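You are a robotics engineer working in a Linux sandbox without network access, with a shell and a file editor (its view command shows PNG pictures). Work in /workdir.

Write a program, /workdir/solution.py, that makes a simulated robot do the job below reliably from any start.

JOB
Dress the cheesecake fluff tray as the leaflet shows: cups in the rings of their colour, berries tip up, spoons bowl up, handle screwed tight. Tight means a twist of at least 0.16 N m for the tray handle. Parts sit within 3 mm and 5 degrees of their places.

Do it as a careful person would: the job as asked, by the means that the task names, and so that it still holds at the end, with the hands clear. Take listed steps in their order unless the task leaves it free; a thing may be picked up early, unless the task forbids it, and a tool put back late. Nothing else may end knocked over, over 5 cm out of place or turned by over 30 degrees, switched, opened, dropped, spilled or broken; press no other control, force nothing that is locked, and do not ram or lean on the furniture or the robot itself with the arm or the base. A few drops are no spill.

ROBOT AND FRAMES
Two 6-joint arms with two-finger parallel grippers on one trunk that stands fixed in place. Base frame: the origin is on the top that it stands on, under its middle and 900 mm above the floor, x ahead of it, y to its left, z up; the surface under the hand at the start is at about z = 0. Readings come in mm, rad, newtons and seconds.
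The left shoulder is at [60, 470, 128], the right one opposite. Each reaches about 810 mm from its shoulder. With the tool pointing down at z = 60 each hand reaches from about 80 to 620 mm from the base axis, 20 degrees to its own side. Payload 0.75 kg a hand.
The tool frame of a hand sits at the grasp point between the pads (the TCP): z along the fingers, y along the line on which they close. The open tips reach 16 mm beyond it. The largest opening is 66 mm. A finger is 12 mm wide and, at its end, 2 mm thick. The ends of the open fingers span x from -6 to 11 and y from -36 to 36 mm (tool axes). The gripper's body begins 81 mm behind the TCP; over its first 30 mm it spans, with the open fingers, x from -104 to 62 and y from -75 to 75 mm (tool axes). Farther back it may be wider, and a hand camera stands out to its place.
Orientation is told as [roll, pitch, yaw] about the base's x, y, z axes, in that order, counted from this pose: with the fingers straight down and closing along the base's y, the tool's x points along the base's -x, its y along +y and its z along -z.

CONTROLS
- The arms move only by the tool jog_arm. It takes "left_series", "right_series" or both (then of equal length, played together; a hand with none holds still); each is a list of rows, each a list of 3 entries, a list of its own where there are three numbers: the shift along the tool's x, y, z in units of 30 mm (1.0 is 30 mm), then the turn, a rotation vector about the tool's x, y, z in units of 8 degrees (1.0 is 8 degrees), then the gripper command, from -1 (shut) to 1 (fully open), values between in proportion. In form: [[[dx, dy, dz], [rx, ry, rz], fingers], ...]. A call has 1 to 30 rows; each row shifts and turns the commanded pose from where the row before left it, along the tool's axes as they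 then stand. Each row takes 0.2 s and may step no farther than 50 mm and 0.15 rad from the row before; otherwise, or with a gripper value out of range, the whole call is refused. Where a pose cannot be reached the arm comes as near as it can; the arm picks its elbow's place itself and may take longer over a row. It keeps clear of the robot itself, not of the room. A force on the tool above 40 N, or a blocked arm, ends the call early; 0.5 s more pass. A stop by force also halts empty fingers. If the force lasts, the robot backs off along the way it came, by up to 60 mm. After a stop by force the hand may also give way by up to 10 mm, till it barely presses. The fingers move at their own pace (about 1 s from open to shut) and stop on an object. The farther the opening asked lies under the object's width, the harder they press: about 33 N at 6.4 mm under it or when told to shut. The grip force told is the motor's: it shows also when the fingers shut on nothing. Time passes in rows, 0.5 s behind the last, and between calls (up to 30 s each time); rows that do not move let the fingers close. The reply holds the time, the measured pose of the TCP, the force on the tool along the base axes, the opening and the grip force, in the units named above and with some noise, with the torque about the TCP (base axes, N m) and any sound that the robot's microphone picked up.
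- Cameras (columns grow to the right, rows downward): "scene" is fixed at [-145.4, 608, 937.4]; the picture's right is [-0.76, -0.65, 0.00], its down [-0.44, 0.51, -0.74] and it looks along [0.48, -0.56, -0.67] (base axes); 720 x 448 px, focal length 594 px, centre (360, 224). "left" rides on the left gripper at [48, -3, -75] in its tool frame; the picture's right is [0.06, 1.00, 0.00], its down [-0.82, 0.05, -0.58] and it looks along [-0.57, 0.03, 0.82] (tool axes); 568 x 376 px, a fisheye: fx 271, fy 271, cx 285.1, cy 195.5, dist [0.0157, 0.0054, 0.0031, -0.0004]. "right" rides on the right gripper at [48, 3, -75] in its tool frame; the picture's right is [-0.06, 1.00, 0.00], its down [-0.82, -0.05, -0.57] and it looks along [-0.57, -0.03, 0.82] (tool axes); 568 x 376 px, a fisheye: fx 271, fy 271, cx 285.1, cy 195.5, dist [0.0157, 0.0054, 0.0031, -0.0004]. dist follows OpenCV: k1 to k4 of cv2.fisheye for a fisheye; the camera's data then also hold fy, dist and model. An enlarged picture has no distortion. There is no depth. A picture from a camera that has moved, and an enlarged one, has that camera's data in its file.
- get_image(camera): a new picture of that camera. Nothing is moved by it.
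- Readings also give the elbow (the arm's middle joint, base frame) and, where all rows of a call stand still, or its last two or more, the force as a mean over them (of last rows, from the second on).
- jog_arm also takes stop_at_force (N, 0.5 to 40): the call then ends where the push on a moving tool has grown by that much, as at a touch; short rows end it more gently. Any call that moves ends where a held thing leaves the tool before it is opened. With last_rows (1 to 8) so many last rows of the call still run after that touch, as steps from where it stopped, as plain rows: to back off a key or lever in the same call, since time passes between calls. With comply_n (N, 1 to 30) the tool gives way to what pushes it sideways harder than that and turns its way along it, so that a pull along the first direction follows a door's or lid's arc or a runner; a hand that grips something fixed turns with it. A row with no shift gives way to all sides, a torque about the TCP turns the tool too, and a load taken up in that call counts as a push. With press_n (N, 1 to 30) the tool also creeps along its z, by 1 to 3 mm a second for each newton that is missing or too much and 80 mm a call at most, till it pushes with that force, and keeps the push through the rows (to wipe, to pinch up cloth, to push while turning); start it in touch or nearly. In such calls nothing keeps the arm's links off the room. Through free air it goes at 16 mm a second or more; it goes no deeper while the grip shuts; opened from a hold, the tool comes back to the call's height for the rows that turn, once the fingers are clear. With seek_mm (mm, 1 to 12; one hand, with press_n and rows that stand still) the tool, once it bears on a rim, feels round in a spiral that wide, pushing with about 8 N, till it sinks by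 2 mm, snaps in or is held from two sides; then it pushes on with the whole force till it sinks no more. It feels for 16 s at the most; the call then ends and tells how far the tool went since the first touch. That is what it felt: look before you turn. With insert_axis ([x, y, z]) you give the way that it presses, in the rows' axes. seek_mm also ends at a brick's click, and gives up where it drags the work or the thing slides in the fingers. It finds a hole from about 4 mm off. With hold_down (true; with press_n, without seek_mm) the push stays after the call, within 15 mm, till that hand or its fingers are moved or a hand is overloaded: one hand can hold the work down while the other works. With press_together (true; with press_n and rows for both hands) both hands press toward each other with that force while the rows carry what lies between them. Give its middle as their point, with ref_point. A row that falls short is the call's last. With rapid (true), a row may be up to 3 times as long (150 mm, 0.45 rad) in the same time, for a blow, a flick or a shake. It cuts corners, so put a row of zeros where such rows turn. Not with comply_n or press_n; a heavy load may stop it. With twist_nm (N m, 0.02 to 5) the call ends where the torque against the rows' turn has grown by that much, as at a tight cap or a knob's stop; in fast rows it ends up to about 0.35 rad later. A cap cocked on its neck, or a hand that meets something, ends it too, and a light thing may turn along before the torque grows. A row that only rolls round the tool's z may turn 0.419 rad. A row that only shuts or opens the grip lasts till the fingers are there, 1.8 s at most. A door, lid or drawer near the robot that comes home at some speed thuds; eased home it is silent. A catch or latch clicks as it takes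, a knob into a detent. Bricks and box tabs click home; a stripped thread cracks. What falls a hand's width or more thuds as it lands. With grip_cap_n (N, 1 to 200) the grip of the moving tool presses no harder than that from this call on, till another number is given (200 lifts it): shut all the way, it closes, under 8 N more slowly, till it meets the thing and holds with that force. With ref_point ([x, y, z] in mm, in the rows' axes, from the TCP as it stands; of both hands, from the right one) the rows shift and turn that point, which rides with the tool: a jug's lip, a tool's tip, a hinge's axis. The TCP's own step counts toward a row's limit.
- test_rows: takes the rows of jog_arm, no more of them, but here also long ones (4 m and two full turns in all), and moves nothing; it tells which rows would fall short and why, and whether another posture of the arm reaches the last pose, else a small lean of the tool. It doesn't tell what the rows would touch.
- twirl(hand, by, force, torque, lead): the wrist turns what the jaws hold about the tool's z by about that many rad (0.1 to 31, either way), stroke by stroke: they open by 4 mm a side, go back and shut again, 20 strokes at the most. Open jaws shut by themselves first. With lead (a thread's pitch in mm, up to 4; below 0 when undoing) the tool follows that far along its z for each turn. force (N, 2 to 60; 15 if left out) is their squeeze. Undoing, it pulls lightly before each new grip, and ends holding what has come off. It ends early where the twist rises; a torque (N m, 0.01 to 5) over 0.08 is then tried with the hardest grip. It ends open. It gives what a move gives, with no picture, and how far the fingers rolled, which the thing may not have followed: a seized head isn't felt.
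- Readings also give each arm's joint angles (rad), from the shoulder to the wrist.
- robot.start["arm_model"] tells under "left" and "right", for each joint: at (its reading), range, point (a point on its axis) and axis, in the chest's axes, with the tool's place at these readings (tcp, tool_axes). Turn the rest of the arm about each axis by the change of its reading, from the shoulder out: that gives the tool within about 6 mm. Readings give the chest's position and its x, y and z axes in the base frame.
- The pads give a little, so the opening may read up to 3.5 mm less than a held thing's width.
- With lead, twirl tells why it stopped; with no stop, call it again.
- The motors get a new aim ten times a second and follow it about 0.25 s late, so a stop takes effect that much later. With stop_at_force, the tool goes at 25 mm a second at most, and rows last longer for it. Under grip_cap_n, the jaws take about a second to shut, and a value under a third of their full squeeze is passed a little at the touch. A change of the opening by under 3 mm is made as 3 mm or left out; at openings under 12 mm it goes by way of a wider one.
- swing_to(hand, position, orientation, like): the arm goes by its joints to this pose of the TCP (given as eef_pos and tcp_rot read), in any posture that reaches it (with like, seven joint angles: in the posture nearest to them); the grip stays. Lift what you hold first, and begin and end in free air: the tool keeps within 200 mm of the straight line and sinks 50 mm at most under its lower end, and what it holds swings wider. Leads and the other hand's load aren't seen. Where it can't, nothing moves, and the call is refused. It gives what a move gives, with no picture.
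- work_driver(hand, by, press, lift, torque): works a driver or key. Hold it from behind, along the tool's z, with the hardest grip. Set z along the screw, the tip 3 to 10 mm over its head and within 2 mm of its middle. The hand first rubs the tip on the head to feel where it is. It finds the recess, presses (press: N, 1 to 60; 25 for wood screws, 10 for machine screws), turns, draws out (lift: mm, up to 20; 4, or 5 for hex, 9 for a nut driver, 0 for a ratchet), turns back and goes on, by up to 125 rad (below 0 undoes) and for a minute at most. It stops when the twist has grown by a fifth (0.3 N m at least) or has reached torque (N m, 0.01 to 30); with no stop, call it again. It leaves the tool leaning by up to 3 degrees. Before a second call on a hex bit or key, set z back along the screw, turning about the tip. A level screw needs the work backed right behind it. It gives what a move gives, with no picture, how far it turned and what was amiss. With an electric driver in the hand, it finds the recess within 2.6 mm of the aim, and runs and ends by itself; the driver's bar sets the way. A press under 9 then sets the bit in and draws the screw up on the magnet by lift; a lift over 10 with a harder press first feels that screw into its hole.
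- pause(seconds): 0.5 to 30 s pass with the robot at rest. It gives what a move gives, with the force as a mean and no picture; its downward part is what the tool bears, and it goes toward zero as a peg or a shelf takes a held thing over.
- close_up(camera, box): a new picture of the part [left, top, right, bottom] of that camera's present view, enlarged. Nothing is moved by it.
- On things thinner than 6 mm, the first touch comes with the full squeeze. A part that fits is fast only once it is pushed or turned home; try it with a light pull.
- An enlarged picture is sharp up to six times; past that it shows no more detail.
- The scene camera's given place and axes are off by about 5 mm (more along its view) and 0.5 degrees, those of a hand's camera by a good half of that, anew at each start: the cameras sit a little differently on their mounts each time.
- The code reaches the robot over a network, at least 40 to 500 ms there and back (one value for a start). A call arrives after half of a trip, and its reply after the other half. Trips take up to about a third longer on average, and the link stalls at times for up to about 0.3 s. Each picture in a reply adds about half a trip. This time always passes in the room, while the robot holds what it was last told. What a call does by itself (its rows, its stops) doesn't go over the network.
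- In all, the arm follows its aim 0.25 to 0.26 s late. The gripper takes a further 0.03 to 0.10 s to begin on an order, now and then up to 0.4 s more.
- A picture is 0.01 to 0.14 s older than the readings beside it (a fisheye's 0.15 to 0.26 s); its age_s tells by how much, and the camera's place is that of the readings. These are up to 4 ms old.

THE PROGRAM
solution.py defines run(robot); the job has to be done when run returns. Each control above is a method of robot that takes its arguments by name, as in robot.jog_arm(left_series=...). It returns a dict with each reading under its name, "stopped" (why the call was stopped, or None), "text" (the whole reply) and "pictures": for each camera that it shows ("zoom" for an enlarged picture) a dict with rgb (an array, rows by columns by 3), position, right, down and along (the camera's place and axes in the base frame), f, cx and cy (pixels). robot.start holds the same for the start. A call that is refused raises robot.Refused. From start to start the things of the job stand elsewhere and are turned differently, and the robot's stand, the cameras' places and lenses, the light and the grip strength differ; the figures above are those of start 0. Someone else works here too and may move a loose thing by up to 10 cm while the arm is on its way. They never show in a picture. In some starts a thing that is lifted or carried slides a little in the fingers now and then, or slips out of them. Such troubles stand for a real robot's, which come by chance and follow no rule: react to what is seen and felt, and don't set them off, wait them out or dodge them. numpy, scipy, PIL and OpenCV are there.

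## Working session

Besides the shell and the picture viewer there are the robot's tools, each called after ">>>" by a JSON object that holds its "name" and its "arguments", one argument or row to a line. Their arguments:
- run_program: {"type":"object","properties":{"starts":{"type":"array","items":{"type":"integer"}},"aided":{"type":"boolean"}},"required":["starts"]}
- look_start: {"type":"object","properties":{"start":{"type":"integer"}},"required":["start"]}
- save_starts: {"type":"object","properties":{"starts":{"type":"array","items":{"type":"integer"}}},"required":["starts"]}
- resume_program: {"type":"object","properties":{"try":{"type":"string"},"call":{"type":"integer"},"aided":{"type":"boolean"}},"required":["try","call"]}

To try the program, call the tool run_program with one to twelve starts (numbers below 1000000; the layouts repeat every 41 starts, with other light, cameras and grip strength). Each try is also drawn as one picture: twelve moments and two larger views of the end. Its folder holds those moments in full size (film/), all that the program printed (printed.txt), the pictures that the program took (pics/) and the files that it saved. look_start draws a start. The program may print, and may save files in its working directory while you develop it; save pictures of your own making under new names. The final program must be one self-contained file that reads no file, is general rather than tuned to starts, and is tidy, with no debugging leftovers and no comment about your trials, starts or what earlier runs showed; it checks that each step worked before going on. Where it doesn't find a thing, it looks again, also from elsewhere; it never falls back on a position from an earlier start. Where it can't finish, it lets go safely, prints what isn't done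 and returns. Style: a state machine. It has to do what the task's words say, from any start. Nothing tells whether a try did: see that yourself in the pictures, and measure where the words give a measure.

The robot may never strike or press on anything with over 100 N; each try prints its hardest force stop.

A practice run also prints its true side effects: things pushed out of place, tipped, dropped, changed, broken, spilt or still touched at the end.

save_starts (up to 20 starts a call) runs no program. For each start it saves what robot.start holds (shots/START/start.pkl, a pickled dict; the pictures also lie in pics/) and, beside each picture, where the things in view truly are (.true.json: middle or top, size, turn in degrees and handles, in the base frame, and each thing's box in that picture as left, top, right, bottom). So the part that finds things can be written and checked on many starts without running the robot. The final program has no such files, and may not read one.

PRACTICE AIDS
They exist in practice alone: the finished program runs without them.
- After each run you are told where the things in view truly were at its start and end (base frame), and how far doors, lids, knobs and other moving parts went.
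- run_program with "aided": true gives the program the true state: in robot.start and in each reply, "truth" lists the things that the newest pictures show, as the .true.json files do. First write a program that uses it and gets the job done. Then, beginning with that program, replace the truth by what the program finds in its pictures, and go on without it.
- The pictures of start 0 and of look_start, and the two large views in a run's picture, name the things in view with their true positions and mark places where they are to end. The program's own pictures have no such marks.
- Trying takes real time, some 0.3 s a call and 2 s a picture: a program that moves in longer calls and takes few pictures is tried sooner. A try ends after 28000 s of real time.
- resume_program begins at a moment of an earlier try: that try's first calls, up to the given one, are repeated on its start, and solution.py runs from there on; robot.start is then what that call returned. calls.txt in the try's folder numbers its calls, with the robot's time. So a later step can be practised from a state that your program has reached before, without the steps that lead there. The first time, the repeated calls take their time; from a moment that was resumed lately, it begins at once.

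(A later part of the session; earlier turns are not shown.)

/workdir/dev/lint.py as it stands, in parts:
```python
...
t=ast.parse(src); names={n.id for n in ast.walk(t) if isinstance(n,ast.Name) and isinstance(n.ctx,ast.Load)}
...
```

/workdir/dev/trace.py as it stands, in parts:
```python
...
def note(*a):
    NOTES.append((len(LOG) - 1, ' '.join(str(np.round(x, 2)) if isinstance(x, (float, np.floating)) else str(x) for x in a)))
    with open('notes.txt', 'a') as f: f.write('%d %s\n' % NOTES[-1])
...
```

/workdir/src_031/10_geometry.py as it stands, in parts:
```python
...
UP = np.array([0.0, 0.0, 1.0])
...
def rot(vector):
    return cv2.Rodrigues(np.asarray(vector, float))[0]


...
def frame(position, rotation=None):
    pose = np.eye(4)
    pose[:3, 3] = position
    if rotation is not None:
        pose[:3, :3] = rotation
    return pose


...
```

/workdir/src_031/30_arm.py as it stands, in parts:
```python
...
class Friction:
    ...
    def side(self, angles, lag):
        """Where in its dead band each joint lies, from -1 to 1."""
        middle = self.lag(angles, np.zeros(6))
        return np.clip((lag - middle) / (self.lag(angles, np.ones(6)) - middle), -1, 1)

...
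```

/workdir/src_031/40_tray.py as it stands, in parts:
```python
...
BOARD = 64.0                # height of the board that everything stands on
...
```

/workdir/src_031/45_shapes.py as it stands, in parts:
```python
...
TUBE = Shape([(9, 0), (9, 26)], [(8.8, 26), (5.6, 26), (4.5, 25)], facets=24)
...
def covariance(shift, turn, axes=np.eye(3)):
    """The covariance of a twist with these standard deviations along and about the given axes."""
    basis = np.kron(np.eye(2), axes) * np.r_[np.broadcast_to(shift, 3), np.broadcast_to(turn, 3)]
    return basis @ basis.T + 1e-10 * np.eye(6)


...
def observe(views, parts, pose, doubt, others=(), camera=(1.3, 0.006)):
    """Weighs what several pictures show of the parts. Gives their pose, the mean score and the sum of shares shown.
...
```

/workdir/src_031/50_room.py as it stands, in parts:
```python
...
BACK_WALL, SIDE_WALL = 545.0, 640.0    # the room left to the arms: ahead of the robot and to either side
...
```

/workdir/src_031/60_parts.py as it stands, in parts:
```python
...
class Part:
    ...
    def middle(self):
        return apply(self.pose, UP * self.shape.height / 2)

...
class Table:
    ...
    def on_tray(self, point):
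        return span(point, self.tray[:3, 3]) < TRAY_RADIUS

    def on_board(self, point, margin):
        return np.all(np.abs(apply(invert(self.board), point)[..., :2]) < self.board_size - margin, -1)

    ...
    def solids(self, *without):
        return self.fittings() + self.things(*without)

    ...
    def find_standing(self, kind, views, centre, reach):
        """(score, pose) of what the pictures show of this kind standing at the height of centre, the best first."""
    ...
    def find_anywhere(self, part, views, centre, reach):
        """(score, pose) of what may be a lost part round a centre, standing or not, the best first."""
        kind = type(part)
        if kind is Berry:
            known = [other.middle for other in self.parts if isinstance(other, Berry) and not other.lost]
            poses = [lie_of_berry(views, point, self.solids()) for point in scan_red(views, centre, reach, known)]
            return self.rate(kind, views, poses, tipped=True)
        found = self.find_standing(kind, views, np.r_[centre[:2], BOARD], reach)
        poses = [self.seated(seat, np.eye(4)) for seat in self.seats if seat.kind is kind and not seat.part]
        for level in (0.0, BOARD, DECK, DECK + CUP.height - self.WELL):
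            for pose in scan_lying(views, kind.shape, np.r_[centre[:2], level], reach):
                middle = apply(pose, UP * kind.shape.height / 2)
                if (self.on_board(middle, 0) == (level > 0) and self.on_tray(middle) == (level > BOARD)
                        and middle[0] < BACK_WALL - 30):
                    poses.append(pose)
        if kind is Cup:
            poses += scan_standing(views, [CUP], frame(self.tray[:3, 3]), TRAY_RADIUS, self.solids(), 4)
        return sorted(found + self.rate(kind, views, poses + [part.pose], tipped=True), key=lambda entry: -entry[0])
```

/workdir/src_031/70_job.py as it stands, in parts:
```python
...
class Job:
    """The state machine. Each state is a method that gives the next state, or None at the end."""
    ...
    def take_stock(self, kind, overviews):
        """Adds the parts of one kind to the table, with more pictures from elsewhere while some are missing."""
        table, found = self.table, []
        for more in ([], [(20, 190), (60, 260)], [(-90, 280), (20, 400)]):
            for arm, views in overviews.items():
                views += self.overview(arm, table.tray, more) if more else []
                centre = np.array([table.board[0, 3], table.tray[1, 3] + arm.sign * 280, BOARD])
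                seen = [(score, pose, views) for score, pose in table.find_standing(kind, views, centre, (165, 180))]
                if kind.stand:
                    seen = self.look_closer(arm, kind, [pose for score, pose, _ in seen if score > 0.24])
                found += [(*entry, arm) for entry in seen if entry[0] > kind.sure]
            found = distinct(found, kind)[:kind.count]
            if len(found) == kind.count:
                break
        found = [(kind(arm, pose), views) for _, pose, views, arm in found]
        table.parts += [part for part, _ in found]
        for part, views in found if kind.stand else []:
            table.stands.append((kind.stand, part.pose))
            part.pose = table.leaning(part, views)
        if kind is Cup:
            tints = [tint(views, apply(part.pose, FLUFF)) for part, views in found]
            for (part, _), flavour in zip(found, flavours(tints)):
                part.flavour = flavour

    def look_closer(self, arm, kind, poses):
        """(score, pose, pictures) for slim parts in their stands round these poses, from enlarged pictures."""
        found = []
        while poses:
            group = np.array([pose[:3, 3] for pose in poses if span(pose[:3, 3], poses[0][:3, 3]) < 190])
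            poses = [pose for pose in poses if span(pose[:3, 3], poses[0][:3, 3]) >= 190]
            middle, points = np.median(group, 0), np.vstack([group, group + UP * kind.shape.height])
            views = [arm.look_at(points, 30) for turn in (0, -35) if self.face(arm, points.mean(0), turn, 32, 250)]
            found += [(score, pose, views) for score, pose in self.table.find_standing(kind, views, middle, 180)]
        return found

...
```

```bash
cd /workdir; cat > /tmp/e.py <<'E'
import sys; sys.path.insert(0,'dev'); from ed import *
sub('src/70_job.py','''                    seen = self.look_closer(arm, kind, [pose for score, pose, _ in seen if score > 0.24])
''','''                    seen = self.look_closer(arm, kind, [pose for score, pose, _ in seen if score > 0.24], views)
''')
sub('src/70_job.py','''    def look_closer(self, arm, kind, poses):
        """(score, pose, pictures) for slim parts in their stands round these poses, from enlarged pictures."""
        found = []
''','''    def look_closer(self, arm, kind, poses, overviews):
        """(score, pose, pictures) for slim parts in their stands round these poses, from enlarged pictures.

        The overviews have to bear them out, since the edges of other things may look the same from one side.
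        """
        table, found = self.table, []
''')
sub('src/70_job.py','''            found += [(score, pose, views) for score, pose in self.table.find_standing(kind, views, middle, 180)]
''','''            for score, pose in table.find_standing(kind, views, middle, 180):
                shapes, doubt = [(kind.shape, pose), (kind.stand, pose)], covariance([1.5, 1.5, 0.5], 0.005)
                found.append((min(score, observe(overviews, shapes, pose, doubt, table.solids())[1] + 0.1), pose, views))
''')
sub('src/60_parts.py','''                if (self.on_board(middle, 0) == (level > 0) and self.on_tray(middle) == (level > BOARD)
                        and middle[0] < BACK_WALL - 30):
''','''                on_level = self.on_board(middle, 12) if level else not self.on_board(middle, -12)
                if on_level and self.on_tray(middle) == (level > BOARD) and middle[0] < BACK_WALL - 30:
''')
E
python3 /tmp/e.py; awk 'length>120{print FILENAME": "FNR}' src/*.py; grep -n "def observe" -A32 src/45_shapes.py; grep -n "def posed" -A8 src/30_arm.py; cat dev/drop_b.py | head -40; grep -n "candidates\|examine" runs/031_start130/notes.txt | cut -c1-150 | sed -n 7,40p
```

```text
src/70_job.py: 205
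287:def observe(views, parts, pose, doubt, others=(), camera=(1.3, 0.006)):
288-    """Weighs what several pictures show of the parts. Gives their pose, the mean score and the sum of shares shown.
289-
290-    camera tells how far each picture's pose may be off, in mm and rad.
291-    """
292-    camera_doubt = covariance(*camera)
293-    parts = [(shape, invert(pose) @ place) for shape, place in parts]
294-    borne_out = shown = 0.0
295-    for view in views:
296-        fit = Fit(view, [(shape, pose @ place) for shape, place in parts], pose, doubt + camera_doubt, others)
297-        borne_out, shown = borne_out + fit.score * fit.shown, shown + fit.shown
298-        if fit.score > 0.3 and fit.shown > 0.3:
299-            pose = nudge(pose, doubt @ np.linalg.solve(doubt + camera_doubt, difference(fit.pose, pose)))
300-            doubt = np.linalg.inv(np.linalg.inv(doubt) + loosen(fit.information, *camera))
301-    return pose, borne_out / max(shown, 0.6), shown
302-
303-
304-def likeliest(views, shape, poses, others, slack):
305-    """Of these poses of a shape, each good to slack mm, the one that the pictures bear out best."""
306-    def merit(pose):
307-        borne_out, shown = 0.0, 0.3
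308-        for view in views:
309-            outline = Outline(view, [(shape, pose)], pose[:3, 3], others)
310-            if outline.shown > 0.2:
311-                borne_out += outline.shown * outline.merit(outline.pixels[None], slack)[0]
312-                shown += outline.shown
313-        return borne_out / shown
314-
315-    return max(poses, key=merit)
316-
317-
195:    def posed(self, view):
196-        """A view of this arm's with the poses of its hand and camera as the arm's model now has them."""
197-        view.hand = self.chain.real(view.angles)[0]
198-        view.pose = view.hand @ self.chain.real_mount()
199-        return view
200-
201-    def look(self):
202-        return self._view(lambda: self.robot.get_image(camera=self.side)["pictures"][self.side])
203-


def prologue(job, tap):
    DROPS['berry'] = int(RNG.integers(0, 6))
    if RNG.uniform() < 0.7: DROPS['handle'] = 0
    if RNG.uniform() < 0.35: DROPS['cup'] = int(RNG.integers(0, 6))
    if RNG.uniform() < 0.2: DROPS['spoon'] = int(RNG.integers(0, 6))
    note('DROPS', DROPS)
def epilogue(job, tap):
    STATE[0] = 'search'
    for seat in job.table.seats[12:18]:
        if seat.done:
            p = seat.part; views = []; note('EPILOGUE', seat.rests_on.flavour)
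            for arm in job.by_distance(p.middle):
                views += [arm.look_at(BERRY.corners(p.pose), 25) for st in ((50, 30, 190), (0, 5, 190), (-45, 30, 190)) if job.face(arm, p.middle, *st)]
            lie_of_berry(views, p.middle, job.table.solids(p))
            if seat is job.table.seats[14]: break
    job.finish()
275:390    examine [496.1 562.8   2.3] 91 -> False
276:396    examine [497.2 353.3  65.5] 89 -> (False, array([495.6, 355.8,  70.8]), 84, -93)
295:408    candidates 0.43(495,506,1|90) 0.40(496,564,-1|87) 0.39(489,359,64|89) 0.37(497,396,64|88)
296:416    examine [495.7 557.6   1.5] 90 -> False
297:428    examine [495.8 512.9   1. ] 87 -> False
298:434    examine [490.3 410.6  64.9] 89 -> (False, array([496.4, 407.8,  65.2]), 90, 93)
317:446    candidates 0.44(497,386,66|91) 0.39(496,432,66|91) 0.37(489,359,64|89) 0.35(489,332,66|91)
318:452    examine [497.2 335.2  65. ] 92 -> (False, array([497.9, 339.1,  65.2]), 90, -91)
337:464    candidates 0.41(489,351,64|89) 0.40(505,377,-1|87) 0.38(497,276,66|91) 0.38(507,228,-1|86)
338:470    examine [490.3 402.9  64.6] 89 -> (False, array([494.9, 403.5,  65.2]), 90, 91)
357:482    candidates 0.41(497,395,65|90) 0.37(497,431,66|91) 0.37(489,358,65|90) 0.37(498,282,65|90)
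358:488    examine [497.2 344.4  65.2] 90 -> (False, array([497.3, 342.3,  65.2]), 90, -92)
377:500    candidates 0.42(506,376,-2|86) 0.41(497,355,64|89) 0.39(498,274,66|90) 0.38(497,392,63|87)
378:506    examine [506.2 427.7   0.9] 86 -> False
379:512    examine [497.2 303.9  65.7] 89 -> (False, array([497.4, 306.3,  65.2]), 90, -91)
398:524    candidates 0.42(497,312,66|91) 0.41(494,359,60|85) 0.39(489,331,65|90) 0.39(506,380,0|90)
399:530    examine [497.6 261.6  65.7] 91 -> (False, array([497.3, 264.2,  65.2]), 90, -91)
418:542    candidates 0.42(498,271,65|89) 0.40(507,380,0|89) 0.39(498,307,65|89) 0.38(498,215,64|87)
419:548    examine [497.4 323.   65.6] 90 -> (False, array([497.8, 323.3,  65.2]), 90, 91)
438:560    candidates 0.41(490,345,63|88) 0.40(506,378,-1|86) 0.38(498,272,66|91) 0.37(497,432,66|91)
439:566    examine [490.5 397.3  65.1] 88 -> (False, array([489.9, 397.6,  65.2]), 90, 89)
458:578    candidates 0.37(489,359,64|90) 0.36(497,283,65|89) 0.35(489,332,66|91) 0.30(496,555,0|88)
459:584    examine [490.3 411.3  64.7] 90 -> (False, array([490.2, 410.4,  65.2]), 90, 89)
478:596    candidates 0.38(496,432,66|91) 0.37(489,359,65|90) 0.35(489,332,66|91) 0.34(497,285,64|89)
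479:602    examine [497.  381.4  65.2] 92 -> (False, array([496. , 382.5,  65.2]), 90, -91)
498:614    candidates 0.39(497,392,65|89) 0.38(496,434,69|93) 0.37(489,359,64|89) 0.37(497,279,66|90)
499:620    examine [497.2 341.   65.6] 90 -> (False, array([497.8, 340.9,  65.2]), 90, -92)
```

```bash
cd /workdir; cat > /tmp/e.py <<'E'
import sys; sys.path.insert(0,'dev'); from ed import *
sub('src/70_job.py','''                shapes, doubt = [(kind.shape, pose), (kind.stand, pose)], covariance([1.5, 1.5, 0.5], 0.005)
                found.append((min(score, observe(overviews, shapes, pose, doubt, table.solids())[1] + 0.1), pose, views))
''','''                shapes, doubt = [(kind.shape, pose), (kind.stand, pose)], covariance([1.5, 1.5, 0.5], 0.005)
                _, from_afar, _ = observe(overviews, shapes, pose, doubt, table.solids())
                found.append((min(score, from_afar + 0.1), pose, views))
''')
E
python3 /tmp/e.py; cat > dev/phantom.py <<'E'


_sv = Job.survey
def survey(job):
    r = _sv(job); t = job.table
    if r.__name__ == 'choose':
        k = int(np.random.default_rng(int(_time.time())).integers(0, 6)); p = [q for q in t.parts if q.stand][k]
        p.pose = frame([463, 313 + t.tray[1, 3], 64], rot(UP * 1.0)); p.arm = job.arms[1]; t.stands[k] = (TUBE, p.pose); note('PHANTOM', k)
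    return r
Job.survey = survey
E
bash dev/build.sh dev/trace.py dev/phantom.py; bash dev/p.sh dev/lint.py | tail -5
```

```text
undefined set()
unused [] []
attrs? set()
long []
```

>>> {"name": "run_program", "arguments": {
  "starts": [130,136,56],
  "aided": true
}}

```text
start 130: the program ran to its end; ended at 2200 s after 1426 calls; force stops 0; side effects: none; picture: runs/032_start130/film.png
truly, at the start (base frame, mm): round serving tray middle [325.0, 40.0, 87.0], turned -90.0 degrees; vanilla fluff cup middle [430.0, 360.0, 98.0], turned -90.0 degrees; strawberry fluff cup middle [335.0, 255.0, 98.0], turned -90.0 degrees; cocoa fluff cup middle [240.0, 360.0, 98.0], turned -90.0 degrees; vanilla fluff cup middle [240.0, 255.0, 98.0], turned -90.0 degrees; strawberry fluff cup middle [335.0, 360.0, 98.0], turned -90.0 degrees; cocoa fluff cup middle [430.0, 255.0, 98.0], turned -90.0 degrees; tasting spoon middle [435.0, -144.0, 116.0], turned -90.0 degrees; tasting spoon middle [435.0, -178.0, 116.0], turned -90.0 degrees; tasting spoon middle [435.0, -212.0, 116.0], turned -90.0 degrees; tasting spoon middle [435.0, -246.0, 116.0], turned -90.0 degrees; tasting spoon middle [435.0, -280.0, 116.0], turned -90.0 degrees; tasting spoon middle [435.0, -314.0, 116.0], turned -90.0 degrees; garnish berry middle [345.0, -161.0, 81.0], turned -90.0 degrees; garnish berry middle [346.0, -222.0, 81.0], turned -20.0 degrees; garnish berry middle [345.0, -284.0, 81.0], turned 50.0 degrees
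truly, at the end (base frame, mm): round serving tray middle [325.0, 42.0, 87.0], turned -90.0 degrees; vanilla fluff cup middle [326.0, 121.0, 107.0], turned -120.0 degrees; strawberry fluff cup middle [256.0, 81.0, 107.0], turned -100.0 degrees; cocoa fluff cup middle [395.0, 81.0, 107.0], turned -110.0 degrees; vanilla fluff cup middle [326.0, -39.0, 107.0], turned -74.0 degrees; strawberry fluff cup middle [395.0, 1.0, 107.0], turned -120.0 degrees; cocoa fluff cup middle [256.0, 1.0, 107.0], turned -128.0 degrees; tasting spoon middle [378.0, -49.0, 134.0], turned -91.0 degrees; tasting spoon middle [221.0, 40.0, 134.0], turned -92.0 degrees; tasting spoon middle [430.0, 43.0, 134.0], turned -90.0 degrees; tasting spoon middle [276.0, 132.0, 134.0], turned -92.0 degrees; tasting spoon middle [377.0, 134.0, 134.0], turned -92.0 degrees; tasting spoon middle [435.0, -314.0, 116.0], turned -91.0 degrees; garnish berry middle [326.0, -39.0, 150.0], turned -76.0 degrees; garnish berry middle [395.0, 1.0, 150.0], turned 0.0 degrees; garnish berry middle [256.0, 81.0, 150.0], turned 70.0 degrees
[128] The cup is not where it should be.
[312] The spoon sits 3.1 mm off.
[407] In lower: the spoon does not go into its seat.
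[427] In lower: the spoon does not go into its seat.
[458] The spoon is not where it should be.
[769] The spoon sits 2.0 mm off.
[1075] The berry sits 2.1 mm off.
[1080] The berry sits 2.2 mm off.
[1086] The berry sits 3.0 mm off.
[1183] The berry sits 1.6 mm off.
[1426] Not done: spoon.
[1426] wall 2698 cpu 400 {'start': (1, 0), 'jog_arm': (838, 1672), 'get_image': (316, 327), 'close_up': (272, 287)}

start 136: the program ran to its end; ended at 2457 s after 1540 calls; force stops 0; side effects: none; picture: runs/032_start136/film.png
truly, at the start (base frame, mm): round serving tray middle [325.0, 40.0, 87.0], turned -90.0 degrees; vanilla fluff cup middle [430.0, 360.0, 98.0], turned -90.0 degrees; strawberry fluff cup middle [335.0, 255.0, 98.0], turned -90.0 degrees; cocoa fluff cup middle [240.0, 360.0, 98.0], turned -90.0 degrees; vanilla fluff cup middle [240.0, 255.0, 98.0], turned -90.0 degrees; strawberry fluff cup middle [335.0, 360.0, 98.0], turned -90.0 degrees; cocoa fluff cup middle [430.0, 255.0, 98.0], turned -90.0 degrees; tasting spoon middle [435.0, -144.0, 116.0], turned -90.0 degrees; tasting spoon middle [435.0, -178.0, 116.0], turned -90.0 degrees; tasting spoon middle [435.0, -212.0, 116.0], turned -90.0 degrees; tasting spoon middle [435.0, -246.0, 116.0], turned -90.0 degrees; tasting spoon middle [435.0, -280.0, 116.0], turned -90.0 degrees; tasting spoon middle [435.0, -314.0, 116.0], turned -90.0 degrees; garnish berry middle [345.0, -161.0, 81.0], turned -90.0 degrees; garnish berry middle [346.0, -222.0, 81.0], turned -20.0 degrees; garnish berry middle [345.0, -284.0, 81.0], turned 50.0 degrees
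truly, at the end (base frame, mm): round serving tray middle [325.0, 42.0, 87.0], turned -90.0 degrees; vanilla fluff cup middle [326.0, 122.0, 107.0], turned -120.0 degrees; strawberry fluff cup middle [256.0, 83.0, 107.0], turned -100.0 degrees; cocoa fluff cup middle [394.0, 82.0, 107.0], turned -110.0 degrees; vanilla fluff cup middle [324.0, -37.0, 107.0], turned -90.0 degrees; strawberry fluff cup middle [394.0, 3.0, 107.0], turned -120.0 degrees; cocoa fluff cup middle [256.0, 3.0, 107.0], turned -130.0 degrees; tasting spoon middle [376.0, -46.0, 134.0], turned -92.0 degrees; tasting spoon middle [221.0, 45.0, 134.0], turned -92.0 degrees; tasting spoon middle [430.0, 40.0, 134.0], turned -90.0 degrees; tasting spoon middle [273.0, 135.0, 134.0], turned -90.0 degrees; tasting spoon middle [377.0, 134.0, 134.0], turned -91.0 degrees; garnish berry middle [325.0, -36.0, 150.0], turned -81.0 degrees; garnish berry middle [392.0, 3.0, 150.0], turned 0.0 degrees; garnish berry middle [255.0, 83.0, 150.0], turned 70.0 degrees; garnish berry middle [257.0, 2.0, 150.0], turned 138.0 degrees
[353] The spoon sits 2.9 mm off.
[386] The spoon sits 2.1 mm off.
[422] The spoon is not where it should be.
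[1071] The spoon sits 0.3 mm off.
[1075] The berry sits 2.6 mm off.
[1077] The berry sits 1.6 mm off.
[1079] The berry sits 2.1 mm off.
[1084] The berry sits 2.0 mm off.
[1086] The berry sits 3.4 mm off.
[1240] The berry sits 1.7 mm off.
[1247] The berry sits 1.7 mm off.
[1540] Not done: spoon.
[1540] wall 2885 cpu 328 {'start': (1, 0), 'jog_arm': (806, 1700), 'get_image': (373, 429), 'close_up': (361, 424)}

start 56: the program ran to its end; ended at 2230 s after 1474 calls; force stops 0; side effects: none; picture: runs/032_start56/film.png
truly, at the start (base frame, mm): round serving tray middle [325.0, -10.0, 87.0], turned -90.0 degrees; vanilla fluff cup middle [430.0, 310.0, 98.0], turned -90.0 degrees; strawberry fluff cup middle [335.0, 205.0, 98.0], turned -90.0 degrees; cocoa fluff cup middle [240.0, 310.0, 98.0], turned -90.0 degrees; vanilla fluff cup middle [240.0, 205.0, 98.0], turned -90.0 degrees; strawberry fluff cup middle [335.0, 310.0, 98.0], turned -90.0 degrees; cocoa fluff cup middle [430.0, 205.0, 98.0], turned -90.0 degrees; tasting spoon middle [435.0, -194.0, 116.0], turned -90.0 degrees; tasting spoon middle [435.0, -228.0, 116.0], turned -90.0 degrees; tasting spoon middle [435.0, -262.0, 116.0], turned -90.0 degrees; tasting spoon middle [435.0, -296.0, 116.0], turned -90.0 degrees; tasting spoon middle [435.0, -330.0, 116.0], turned -90.0 degrees; tasting spoon middle [435.0, -364.0, 116.0], turned -90.0 degrees; garnish berry middle [345.0, -211.0, 81.0], turned -90.0 degrees; garnish berry middle [345.0, -272.0, 81.0], turned -20.0 degrees; garnish berry middle [345.0, -334.0, 81.0], turned 50.0 degrees
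truly, at the end (base frame, mm): round serving tray middle [325.0, -10.0, 87.0], turned -90.0 degrees; vanilla fluff cup middle [326.0, 71.0, 107.0], turned -141.0 degrees; strawberry fluff cup middle [256.0, 31.0, 107.0], turned -121.0 degrees; cocoa fluff cup middle [37.0, 180.0, 27.0], turned -76.0 degrees; vanilla fluff cup middle [325.0, -90.0, 107.0], turned -90.0 degrees; strawberry fluff cup middle [395.0, -50.0, 107.0], turned -130.0 degrees; cocoa fluff cup middle [255.0, -50.0, 107.0], turned -120.0 degrees; tasting spoon middle [377.0, -98.0, 134.0], turned -89.0 degrees; tasting spoon middle [221.0, -7.0, 134.0], turned -90.0 degrees; tasting spoon middle [430.0, -11.0, 134.0], turned -91.0 degrees; tasting spoon middle [274.0, 82.0, 134.0], turned -91.0 degrees; tasting spoon middle [435.0, -330.0, 116.0], turned -90.0 degrees; tasting spoon middle [378.0, 82.0, 134.0], turned -91.0 degrees; garnish berry middle [345.0, -211.0, 81.0], turned -90.0 degrees; garnish berry middle [326.0, -89.0, 150.0], turned -10.0 degrees; garnish berry middle [396.0, -49.0, 150.0], turned 75.0 degrees
[145] In lower: the left arm cannot reach a pose it needs.
[148] In carry: the left arm cannot reach a pose it needs.
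[151] In carry: the left arm cannot reach a pose it needs.
[154] In carry: the left arm cannot reach a pose it needs.
[157] In carry: the left arm cannot reach a pose it needs.
[160] In carry: the left arm cannot reach a pose it needs.
[163] In carry: the left arm cannot reach a pose it needs.
[166] In carry: the left arm cannot reach a pose it needs.
[169] In carry: the left arm cannot reach a pose it needs.
[172] In carry: the left arm cannot reach a pose it needs.
[175] In carry: the left arm cannot reach a pose it needs.
[178] In carry: the left arm cannot reach a pose it needs.
[181] In carry: the left arm cannot reach a pose it needs.
[184] In carry: the left arm cannot reach a pose it needs.
[186] In carry: the left arm was stopped in row 9 (left hand): the held thing left the tool; the commanded pose is now the measured one.
[366] The spoon is not where it should be.
[1143] The berry sits 1.5 mm off.
[1145] The berry sits 1.6 mm off.
[1150] The berry sits 2.3 mm off.
[1152] The berry sits 2.2 mm off.
[1240] The berry sits 1.9 mm off.
[1474] Not done: cocoa cup, spoon, berry.
[1474] wall 2656 cpu 408 {'start': (1, 0), 'jog_arm': (833, 1633), 'get_image': (336, 321), 'close_up': (305, 286)}
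```

```bash
cd /workdir; awk '$1>=128 && $1<=230' runs/032_start56/notes.txt | cut -c1-170 | head -70; sed -n '/^class Arm/,$p' src/30_arm.py
```

```text
128 check   
129    fit 8 0.66/0.34 [ 0.3  0.7  0.2  0.2 -0.   0.1]
129    fit 1 0.68/0.90 [ 1.1 -0.9 -0.3 -0.1 -0.3 -0. ]
129    judge cu [392. -48.] 0.68 [ 0.9 -0.8 -0.2] 0.3 true (395.0, -50.0, 107.0, 0)
129    believed [391.6 -47.8 106.3] true ([395.0, -50.0, 107.0], -130.0, 0)
129 glance   
131    roll 0.66/1.0 0.66/1.0
131 approach cup [237.  312.8  63.9] @336
133    fit 1 0.61/1.00 [ 1.  -0.2 -1.   0.6  0.   0. ]
133    roll 0.50/1.0 0.50/1.0
133    believed [237.9 312.6  96.2] true ([240.0, 310.0, 98.0], -90.0, 0)
133 grip   
139    width 52.6 33.0 tilt 34.04
139 carry   
141    fit 1 0.41/0.91 [ -0.6  -0.5 -15.2   3.6   1.5   0. ]
141    fit 1 0.49/0.87 [ -0.9   3.4 -14.6   7.1   2.7   0. ]
141    fit 8 0.72/0.16 [ 0.4 -0.1  0.4  0.   0.2  0.1]
145    fit 1 0.42/0.86 [ 0.2 -0.4 -0.4  0.4 -0.1 -0. ]
145    fit 1 0.68/0.81 [ 0.6 -1.8 -5.4  7.8  2.9 -0. ]
145    fit 8 0.68/0.16 [ 0.6 -0.1  0.5 -0.   0.2  0.1]
145 lower   
145 >> In lower: the left arm cannot reach a pose it needs.
145 recover   
146 carry   
148    fit 1 0.66/0.82 [ 0.   0.1 -0.1  0.3  0.1  0. ]
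148    fit 8 0.58/0.11 [ 0.6  0.3  0.5 -0.   0.2  0. ]
148 >> In carry: the left arm cannot reach a pose it needs.
148 recover   
149 carry   
151    fit 1 0.67/0.82 [ 0.  -0.1 -0.1  0.1  0.  -0. ]
151    fit 8 0.58/0.10 [ 0.1  0.2  0.7 -0.   0.2  0.1]
151 >> In carry: the left arm cannot reach a pose it needs.
151 recover   
152 carry   
154    fit 1 0.65/0.82 [-0. -0.  0. -0. -0.  0.]
154    fit 8 0.57/0.10 [ 0.5  0.3  0.9 -0.   0.2  0.1]
154 >> In carry: the left arm cannot reach a pose it needs.
154 recover   
155 carry   
157    fit 1 0.66/0.82 [-0.  -0.  -0.   0.1  0.  -0. ]
157    fit 8 0.61/0.10 [-0.1 -0.1  0.1 -0.1  0.3  0.1]
157 >> In carry: the left arm cannot reach a pose it needs.
157 recover   
158 carry   
160    fit 1 0.66/0.82 [ 0.  0.  0. -0. -0. -0.]
160    fit 8 0.56/0.10 [0.4 0.3 0.6 0.  0.2 0. ]
160 >> In carry: the left arm cannot reach a pose it needs.
160 recover   
161 carry   
163    fit 1 0.67/0.82 [ 0.  -0.1 -0.  -0.1 -0.   0. ]
163    fit 8 0.58/0.10 [0.2 0.8 0.1 0.1 0.3 0. ]
163 >> In carry: the left arm cannot reach a pose it needs.
163 recover   
164 carry   
166    fit 1 0.67/0.81 [-0.   0.1  0.   0.1  0.  -0. ]
166    fit 8 0.58/0.10 [ 0.4  0.4  0.5 -0.   0.2  0. ]
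166 >> In carry: the left arm cannot reach a pose it needs.
166 recover   
167 carry   
169    fit 1 0.67/0.82 [ 0.  -0.1 -0.  -0.  -0.   0. ]
169    fit 8 0.60/0.10 [ 0.4  0.1  0.7 -0.   0.2  0. ]
169 >> In carry: the left arm cannot reach a pose it needs.
169 recover   
170 carry   
172    fit 1 0.66/0.82 [-0.   0.1  0.1  0.   0.  -0. ]
172    fit 8 0.58/0.10 [-0.3  0.5 -0.2 -0.   0.2  0. ]
172 >> In carry: the left arm cannot reach a pose it needs.
172 recover   
173 carry   
175    fit 1 0.68/0.81 [ 0.   0.1 -0.   0.1  0.   0. ]
class Arm:
    """Moves one hand to real poses and takes its pictures."""

    def __init__(self, robot, side):
        self.robot, self.side = robot, side
        self.chain = Chain(robot.start, side)
        self.friction = Friction(self.chain)
        self.lens = View(robot.start["pictures"][side], np.eye(4))
        self.sign = 1 if side == "left" else -1
        self.grip = 1.0
        self.cast = np.zeros(3)     # the colour cast that is taken out of its camera's pictures
        self.angles = self.chain.rest
        self.read(robot.start)
        self.command = self.angles.copy()

    def read(self, reply):
        self.reply = reply
        rough = np.array(reply[self.side + "_joint angles"])[self.chain.driven]
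        self._locate(read_pose(reply, self.side), rough)
        self.opening = reply[self.side + "_width"]

    def _locate(self, pose, rough):
        exact = self.chain.solve(pose, rough, self.chain.nominal)
        self.angles = exact if exact is not None and np.abs(exact - rough).max() < 0.05 else rough

    @property
    def pose(self):
        return self.chain.real(self.angles)[0]

    def _view(self, take):
        """The view that a call gives; a grainy picture is averaged with one or two more."""
        pictures = [take()]
        pictures += [take() for level in (2.0, 2.6) if grain(pictures[0]["rgb"]) > level]
        self._locate(camera_frame(pictures[-1]) @ invert(self.chain.mount), self.angles)
        view = View(pictures[-1], None)
        view.rgb = np.float32(np.mean([one["rgb"] for one in pictures], 0) * np.exp(self.cast.max() - self.cast))
        view.angles, view.opening = self.angles, self.opening
        return self.posed(view)

    def posed(self, view):
        """A view of this arm's with the poses of its hand and camera as the arm's model now has them."""
        view.hand = self.chain.real(view.angles)[0]
        view.pose = view.hand @ self.chain.real_mount()
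        return view

    def look(self):
        return self._view(lambda: self.robot.get_image(camera=self.side)["pictures"][self.side])

    def look_at(self, points, margin=12):
        """An enlarged picture of what lies round these points."""
        self.lens.pose = self.pose @ self.chain.real_mount()
        pixels = self.lens.project(np.atleast_2d(points))
        half = np.clip(np.ptp(pixels, axis=0).max() / 2 + margin, 45, self.lens.size.min() / 2 - 1)
        middle = np.clip((pixels.min(0) + pixels.max(0)) / 2, half, self.lens.size - half)
        box = [int(v) for v in np.r_[middle - half, middle + half]]
        return self._view(lambda: self.robot.close_up(camera=self.side, box=box)["pictures"]["zoom"])

    def trace(self, poses, stride=25.0, angles=None):
        """Joint angles along straight lines through the poses, easing off at the end; None if out of reach."""
        angles = self.angles if angles is None else angles
        here, path = self.chain.real(angles)[0], []
        for goal in poses:
            change = difference(goal, here)
            length = max(np.linalg.norm(change[:3]), 250 * np.linalg.norm(change[3:]), 1e-6)
            marks = list(np.linspace(0, 1, int(np.ceil(length / stride)) + 1)[1:])
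            if goal is poses[-1] and length / len(marks) > 6:
                marks.insert(-1, 1 - 0.3 / len(marks))
            for mark in marks:
                angles = self.chain.solve(nudge(here, change * mark), angles, self.chain.real)
                if angles is None or not self.within_limits(angles):
                    return None
                path.append(angles)
            here = goal
        return path

    def within_limits(self, angles):
        low, high = self.chain.limits.T
        points = self.chain.nominal(angles)[2]
        bend = np.cross(points[2] - points[1], points[4] - points[2]) @ np.cross(UP, points[4] - points[1])
        stretch = np.linalg.norm(points[4] - points[1])
        return (np.all((angles > low + 0.04) & (angles < high - 0.04)) and angles[4] > LEAST_WRIST_BEND
                and bend > 0 and stretch < self.chain.length - 3 and span(points[4], points[0]) > LEAST_WRIST_SPAN)

    def reach(self, *poses):
        """Joint angles at each of these poses when the arm comes from its usual posture; None if out of reach."""
        if any(self.chain.strain(pose) > 0.99 for pose in poses):
            return None
        angles, postures = self.chain.rest.copy(), []
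        angles[0] = bearing(apply(poses[0], [0, 0, -WRIST_TO_TCP]) - self.chain.shoulder)
        angles[5] = 0.0
        for pose in poses:
            path = self.trace([pose], 70.0, angles)
            if path is None:
                return None
            angles = path[-1]
            postures.append(angles)
        return postures

    def _rows(self, commands):
        """Rows for jog_arm, and the joint command that each ends at."""
        rows, ends, waiting = [], [self.command], list(commands)
        while waiting:
            step = invert(self.chain.nominal(ends[-1])[0]) @ self.chain.nominal(waiting[0])[0]
            shift, turn = step[:3, 3], rotvec(step[:3, :3])
            if np.linalg.norm(shift) > 47 or np.linalg.norm(turn) > 0.14:
                waiting.insert(0, (ends[-1] + waiting[0]) / 2)
            else:
                rows.append([(shift / 30).tolist(), (np.degrees(turn) / 8).tolist(), self.grip])
                ends.append(waiting.pop(0))
        return rows, ends[1:]

    def _jog(self, rows, **options):
        self.read(self.robot.jog_arm(**{self.side + "_series": rows}, **options))
        if self.reply["stopped"] or "out of reach" in self.reply["text"]:
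            self.command = self.angles.copy()
            self.friction.forget_offset(self.pose[:3, 3])
            raise Trouble("the %s arm was %s" % (self.side, self.reply["stopped"] or "short of its aim"))

    def move(self, *poses, stride=25.0, free=True):
        """Moves through the poses with each joint's lag added; free tells that nothing is touched on the way."""
        path = self.trace(poses, stride)
        if path is None:
            raise Trouble("the %s arm cannot reach a pose it needs" % self.side)
        previous = turned = self.angles
        side = self.friction.side(previous, self.command - previous)
        commands = []
        for angles in path:
            step = angles - previous
            turned = np.where(step * side < 0, previous, turned)
            side = np.clip(side + step / 0.0006, -1, 1)
            commands.append(angles + self.friction.lag(angles, side))
            previous = angles
        rows, ends = self._rows(commands + commands[-1:])
        for first in range(0, len(rows), 30):
            self._jog(rows[first:first + 30])
            self.command = ends[min(first + 30, len(rows)) - 1]
        if free:
            self.friction.learn(self.angles, self.command - self.angles, side, previous - turned)

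    def miss(self, target, point=PINCH):
        """How far a point of the tool frame lies from where the target pose would put it."""
        return apply(self.pose, point) - apply(target, point)

    def aimed(self, target, point=PINCH):
        """The pose that puts a point of the tool frame where the target does, and leaves a slight lean as it is."""
        turn = difference(self.pose, target)[3:]
        rotation = rot(turn * min(1.0, 0.012 / (np.linalg.norm(turn) + 1e-9))) @ target[:3, :3]
        return frame(apply(target, point) - rotation @ point, rotation)

    def settle(self, target, point=PINCH, within=(0.7, 0.7, 1.5), tries=6, free=True):
        """Corrects in small steps till the point of the tool frame is where the target pose puts it."""
        for attempt in range(tries):
            if np.linalg.norm(self.miss(target, point) / within) < 1 + 0.12 * attempt:
                break
            self.move(self.aimed(target, point), free=free)

    def set_opening(self, opening, force=200):
        self.grip = float(np.clip(2 * opening / FULL_OPENING - 1, -1, 1))
        self._jog([[[0, 0, 0], [0, 0, 0], self.grip]] * 3, grip_cap_n=force)

    def twist(self):
        """The torque that resists a clockwise turn of the hand about its fingers."""
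        return float(-np.array(self.reply[self.side + "_wrist_torque"]) @ self.pose[:3, 2])
```

```bash
cd /workdir; awk '$1>=183 && $1<=345' runs/032_start56/notes.txt | grep -v "fit \|roll" | cut -c1-170 | head -40; echo; awk '$1>=455 && $1<=700' runs/032_start130/notes.txt | grep -v "fit \|roll\|cpu\|believed\|glance" | cut -c1-170 | head -44
```

```text
184 >> In carry: the left arm cannot reach a pose it needs.
184 recover   
185 set_aside   
185 carry   
186 >> In carry: the left arm was stopped in row 9 (left hand): the held thing left the tool; the commanded pose is now the measured one.
186 recover   
188 inspect   
197    judge cu [322. -88.] 0.58 [ 0.   0.3 -0.7] 1.5 true (326.0, -90.0, 107.0, 0)
197    judge cu [392. -48.] 0.61 [-0.4  0.3 -0.5] 1.3 true (395.0, -50.0, 107.0, 0)
197    cpu 5.17
197 view_berries   
197 search  [247.4 195.3 126.7] 
204    candidates 0.41(358,87,82|10) 0.38(282,104,109|90) 0.30(308,60,118|102) 0.28(255,27,68|21)
217    examine [358.4  81.4 115.4] 10 -> False
231    examine [314.6  96.5 108.9] 90 -> False
231    cpu 14.93
231    believed [247.4 195.2 160. ] true None
231 search  [247.4 195.3 126.7] 
238    candidates 0.45(221,424,24|84) 0.40(361,90,80|4) 0.34(278,104,110|91) 0.33(385,38,67|6)
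244    examine [255.  427.6  27.7] 84 -> False
257    examine [362.7  88.3 113.6] 5 -> False
271    examine [311.6  99.6 110. ] 91 -> False
271    cpu 17.52
271    believed [247.4 195.2 160. ] true None
271 search  [247.4 195.3 126.7] 
278    candidates 0.61(1,179,24|89) 0.54(83,185,27|98) 0.46(216,23,82|6) 0.42(251,458,39|111)
280    examine [ 34.5 183.4  24.8] 90 -> (False, array([ 34.1, 182.6,  27.7]), 82, 9)
280    cpu 14.32
280    believed [ 34.1 182.6  27.7] true ([37.0, 180.0, 27.0], -76.0, 82)
280 glance   
282 approach cup [428.4 206.4  64.2] @711
284    believed [428.  207.8  98. ] true ([430.0, 205.0, 98.0], -90.0, 0)
284 grip   
288    width 54.9 33.4 tilt 32.79
288 carry   
293 lower   
300 touch_down   
304    miss [-0.7 -1.  -0.5  0.3 -0.1  0.1] [0.3, -3.0, 8.6]
304 release   
306 check   

456 approach spoon [463.  357.2  64. ] @1100
458 >> The spoon is not where it should be.
458 search  [463.  357.2  64. ] 
464    candidates 0.43(496,359,70|94) 0.40(496,333,68|90) 0.39(497,386,66|90) 0.19(478,267,64|0)
470    examine [495.6 410.8  66.6] 94 -> (False, array([496.8, 410.9,  65.2]), 90, 90)
472 approach spoon [497.  359.6  65.2] @1138
474 approach spoon [497.  359.6  65.2] @1140
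476 approach spoon [497.  359.6  65.2] @1142
476 make_room   
476    errands []
476 search  [497.  359.6  65.2] 
482    candidates 0.48(521,490,3|91) 0.38(498,360,65|90) 0.35(490,331,65|91) 0.26(481,308,64|0)
490    examine [519.9 542.2   2.5] 91 -> (False, array([524.8, 542.5,   1.3]), 90, 91)
492 approach spoon [525.5 491.2   1.2] @1181
494 approach spoon [525.5 491.2   1.2] @1183
496 approach spoon [525.5 491.2   1.2] @1184
496 make_room   
496    errands []
496 search  [525.5 491.2   1.2] 
502    candidates 0.46(522,490,3|92) 0.00(227,43,82|2) 0.00(279,-46,82|2) 0.00(383,-45,82|2)
510    examine [521.8 541.9   0.8] 93 -> (False, array([524. , 543.4,   1.3]), 90, 91)
512 approach spoon [524.8 492.1   1.2] @1215
514 approach spoon [524.8 492.1   1.2] @1217
516 approach spoon [524.8 492.1   1.2] @1219
516 make_room   
516    errands []
516 search  [524.8 492.1   1.2] 
522    candidates 0.44(522,492,3|92) 0.00(227,43,82|2) 0.00(279,-46,82|2) 0.00(383,-45,82|2)
530    examine [521.8 543.5   1. ] 93 -> (False, array([524.2, 543.8,   1.3]), 90, 91)
532 approach spoon [524.9 492.5   1.2] @1251
534 approach spoon [524.9 492.5   1.2] @1253
536 approach spoon [524.9 492.5   1.2] @1255
536 make_room   
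536    errands []
536 search  [524.9 492.5   1.2] 
542    candidates 0.43(522,493,2|91) 0.00(227,43,82|2) 0.00(279,-46,82|2) 0.00(383,-45,82|2)
550    examine [521.8 544.6   1. ] 92 -> (False, array([524.2, 544. ,   1.3]), 90, 91)
552 approach spoon [525.  492.7   1.2] @1290
554 approach spoon [525.  492.7   1.2] @1292
556 approach spoon [525.  492.7   1.2] @1294
556 make_room   
556    errands []
556 search  [525.  492.7   1.2] 
562    candidates 0.45(522,493,1|90) 0.00(227,43,82|2) 0.00(279,-46,82|2) 0.00(383,-45,82|2)
```

```bash
cd /workdir; sed -n 1,80p src/45_shapes.py; sed -n '/^class Fit/,/^def /p' src/45_shapes.py; grep -l "DROPS.*spoon" runs/*/notes.txt | tr '\n' ' '
```

```text
# ---------------------------------------------------------------- things and their outlines

class Shape:
    """A solid lofted about z from (radius, height) levels, with its foot at the origin.

    rings are circles (radius, height) that show as lines, and glass is a clear shape round it.
    With thickness, the half thickness along x at each level, the sections are flat bars.
    """

    def __init__(self, levels, rings=(), thickness=None, glass=None, red=False, facets=36):
        radii, heights = np.array(levels, float).T
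        run = np.r_[0, np.cumsum(np.hypot(np.diff(radii), np.diff(heights)))]
        marks = np.unique(np.concatenate([np.linspace(a, b, int((b - a) / 3) + 2) for a, b in zip(run, run[1:])]))
        self.radii, self.heights = np.interp(marks, run, radii), np.interp(marks, run, heights)
        self.radius, self.height, self.red, self.flat = radii.max(), heights.max(), red, thickness is not None
        self.glass, self.roughness = glass, 0.9 if red else 0.25
        if self.flat:
            widths = np.c_[np.interp(marks, run, thickness), self.radii, 0 * marks]
            sections = widths[:, None] * [[1, 1, 0], [-1, 1, 0], [-1, -1, 0], [1, -1, 0]]
        else:
            sections = self.radii[:, None, None] * around(facets)
        self.mesh = sections + self.heights[:, None, None] * UP
        beside = np.roll(self.mesh, -1, 1)
        normals = unit(np.cross(beside[:-1] - self.mesh[1:], beside[1:] - self.mesh[:-1]))
        caps = np.broadcast_to(UP, normals[:1].shape)
        self.normals = np.concatenate([-caps, normals, caps])
        self.rings = np.reshape([radius * around(facets) + height * UP for radius, height in rings], (-1, facets, 3))

    def edges(self, eye):
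        """Middles, spans and outward ways of the edges that show from an eye in the shape's frame."""
        mesh, normals = self.mesh, self.normals
        front = np.sum(normals * (eye - np.concatenate([mesh[:1], mesh])), -1) > 0
        level = front[:-1] != front[1:]
        upright = (front != np.roll(front, 1, 1))[1:-1]
        starts = np.vstack([mesh[level], mesh[:-1][upright], self.rings.reshape(-1, 3)])
        ends = np.vstack([np.roll(mesh, -1, 1)[level], mesh[1:][upright], np.roll(self.rings, -1, 1).reshape(-1, 3)])
        outward = np.vstack([(normals[:-1] + normals[1:])[level], (normals + np.roll(normals, 1, 1))[1:-1][upright],
                             self.rings.reshape(-1, 3) * [1, 1, 0]])
        own = (starts + ends) / 2, ends - starts, unit(outward)
        return [np.vstack(pair) for pair in zip(own, self.glass.edges(eye))] if self.glass else own

    def corners(self, pose):
        return apply(pose, np.vstack([part.mesh.reshape(-1, 3) for part in (self, self.glass) if part]))

    def resting(self, rotation, point):
        """The pose at which the shape, turned like this, has its middle over a point and touches down at its height."""
        pose = frame(point - rotation[:, 2] * self.height / 2, rotation)
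        return shifted(pose, UP * (point[2] - self.corners(pose)[:, 2].min()))

    def holds(self, points):
        """Which points, in the shape's frame, lie inside it."""
        radius = np.interp(points[:, 2], self.heights, self.radii, 0, 0)
        return np.hypot(points[:, 0], points[:, 1]) < radius

    def hides(self, eye, points, slack):
        """Which points lie behind the solid, grown by slack; all in the shape's frame."""
        way = points - eye
        nearest = -(way[:, :2] @ eye[:2]) / (np.sum(way[:, :2] ** 2, 1) + 1e-9)
        shares = np.c_[nearest, (self.heights - eye[2]) / (way[:, 2:] + 1e-9)]
        probes = eye + shares[..., None] * way[:, None]
        radius = np.interp(probes[..., 2], self.heights, self.radii)
        inside = (np.hypot(probes[..., 0], probes[..., 1]) < radius + slack) & (shares > 0)
        inside &= (probes[..., 2] > self.heights[0] - 0.01) & (probes[..., 2] < self.height + 0.01)
        return np.any(inside & ((1 - shares) * np.linalg.norm(way, axis=1)[:, None] > 1.0), 1)


CUP = Shape([(20.2, 0), (20.2, 14), (22.6, 19), (24.7, 26), (25.8, 32), (26.3, 38), (26.3, 62.5), (22.5, 66.6)],
            [(26.6, 62.5)], glass=Shape([(24.5, 18), (27.2, 27), (28.2, 36), (28.2, 62)]))
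CUP_RIM, DISH = 62.0, 60.0      # heights over a cup's foot of its rim and of the hollow in its fluff
BERRY = Shape([(8, 0), (11.7, 2.6), (13.9, 8.6), (13.3, 14.6), (11.3, 21.1), (7.9, 26.6), (3.6, 30.6), (0.8, 31.9)],
              red=True)
BERRY_WAIST = 13.0
BERRY_MIDDLE = np.array([0.8, 0.5, 0.0])    # from the middle of its waist
SPOON = Shape([(3.9, 0), (3.5, 28), (2.5, 73), (6, 76), (9, 81.5), (10, 88), (9, 94.5), (6, 100), (2.2, 102.6)],
              thickness=[1.25, 1.25, 1.25, 0.9, 0.7, 0.7, 0.7, 0.7, 0.6])
HANDLE = Shape([(9, 0), (9, 12), (5, 19), (5, 111), (10, 112), (14, 118), (15, 132), (12, 142)],
               [(9, 12), (12, 142)])
TUBE = Shape([(9, 0), (9, 26)], [(8.8, 26), (5.6, 26), (4.5, 25)], facets=24)
SLEEVE = Shape([(7.9, 0), (7.9, 28)], [(7.9, 28), (6.5, 28), (4.6, 26.5)], facets=24)
RING = Shape([(29, -0.1), (29, 0)], [(22.6, 0)], facets=48)
class Fit:
    """Where a picture shows rigid parts (shape, pose) that are expected, with some doubt, to stand about pose.

    Holds the pose found, the information on it, the share of the outline that is in view
    (shown) and the share of that which the picture bears out (score).
    """

    TRIALS = 2500

    def __init__(self, view, parts, pose, doubt, others=()):
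        self.view, self.expected, self.others = view, pose, others
        self.parts = [(shape, invert(pose) @ place) for shape, place in parts]
        self.stiffness = np.linalg.inv(doubt)
        self.pose, self.information, self.score, self.shown = pose, np.zeros((6, 6)), 0.0, 0.0
        roughness = view.scale(pose[:3, 3]) * parts[0][0].roughness
        self.grain, self.play = max(1.0, roughness), roughness if parts[0][0].red else 0.1
        outline = self.outline()
        if len(outline.points) >= 12:
            self.pose = nudge(pose, self._search(outline, doubt))
            self._refine()

    def outline(self):
        return Outline(self.view, [(shape, self.pose @ place) for shape, place in self.parts],
                       self.pose[:3, 3], self.others)

    def _search(self, outline, doubt):
        """The best of many twists, tried ever closer round the best so far on an ever sharper picture."""
        random = np.random.default_rng(0)
        weights = outline.lengths / outline.lengths.sum()
        effect = (outline.across.T * weights) @ outline.across
        blur = int(np.clip(np.sqrt(np.trace(effect @ doubt)) / 4, 1, 8))
        twists, scatter = np.zeros((1, 6)), 1.6 * doubt
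        for blur in np.maximum([blur, (blur + 1) // 2, (blur + 3) // 4, 1], int(self.grain / 2)).tolist():
            steps = random.normal(size=(self.TRIALS, 6)) @ np.linalg.cholesky(scatter).T
            twists = np.vstack([twists, twists[np.arange(self.TRIALS) % len(twists)] + steps])
            moved = (twists @ outline.motion.reshape(-1, 6).T).reshape(len(twists), -1, 2) + outline.pixels
            merit = np.minimum(outline.response(moved, blur), 1.0) @ weights
            merit = merit - 0.006 * np.sum(twists @ self.stiffness * twists, 1)
            twists = twists[np.argsort(-merit)[:40]]
            scatter = np.linalg.inv(4 * self.stiffness + effect / (0.7 * blur) ** 2)
        return twists[0]

    def _refine(self):
        """Least squares on the nearest edges, allowing the outline to be a little wider or more oval than modelled."""
        stiffness = np.diag(np.r_[np.zeros(6), np.full(3, self.play ** -2)])
        stiffness[:6, :6] = self.stiffness
        for reach in np.array([2.5, 2.0, 1.5, 1.5]) * self.grain:
            outline = self.outline()
            if len(outline.points) < 12:
                self.score = 0.0
                return
            offsets, strength = outline.nearest_edges(reach)
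            weights = strength * np.minimum(outline.lengths / 12, 1)
            x, y = outline.normals.T
            effect = np.c_[outline.across, np.ones(len(x)), x ** 2 - y ** 2, 2 * x * y]
            change, drift = np.zeros(9), np.r_[difference(self.pose, self.expected), np.zeros(3)]
            for _ in range(5):
                misfit = offsets - effect @ change
                weighted = effect.T * weights / (0.6 * self.grain ** 2 + misfit ** 2)
                normal = weighted @ effect + stiffness
                change = np.linalg.solve(normal, weighted @ offsets - stiffness @ drift)
            self.pose = nudge(self.pose, change[:6])
            self.information = np.linalg.inv(np.linalg.inv(normal)[:6, :6]) - self.stiffness
            borne_out = strength * np.exp(-0.5 * (misfit / (1.2 * self.grain)) ** 2)
            self.score, self.shown = float(borne_out @ outline.lengths / outline.lengths.sum()), outline.shown


def observe(views, parts, pose, doubt, others=(), camera=(1.3, 0.006)):
runs/025_start15/notes.txt runs/025_start16/notes.txt 
```

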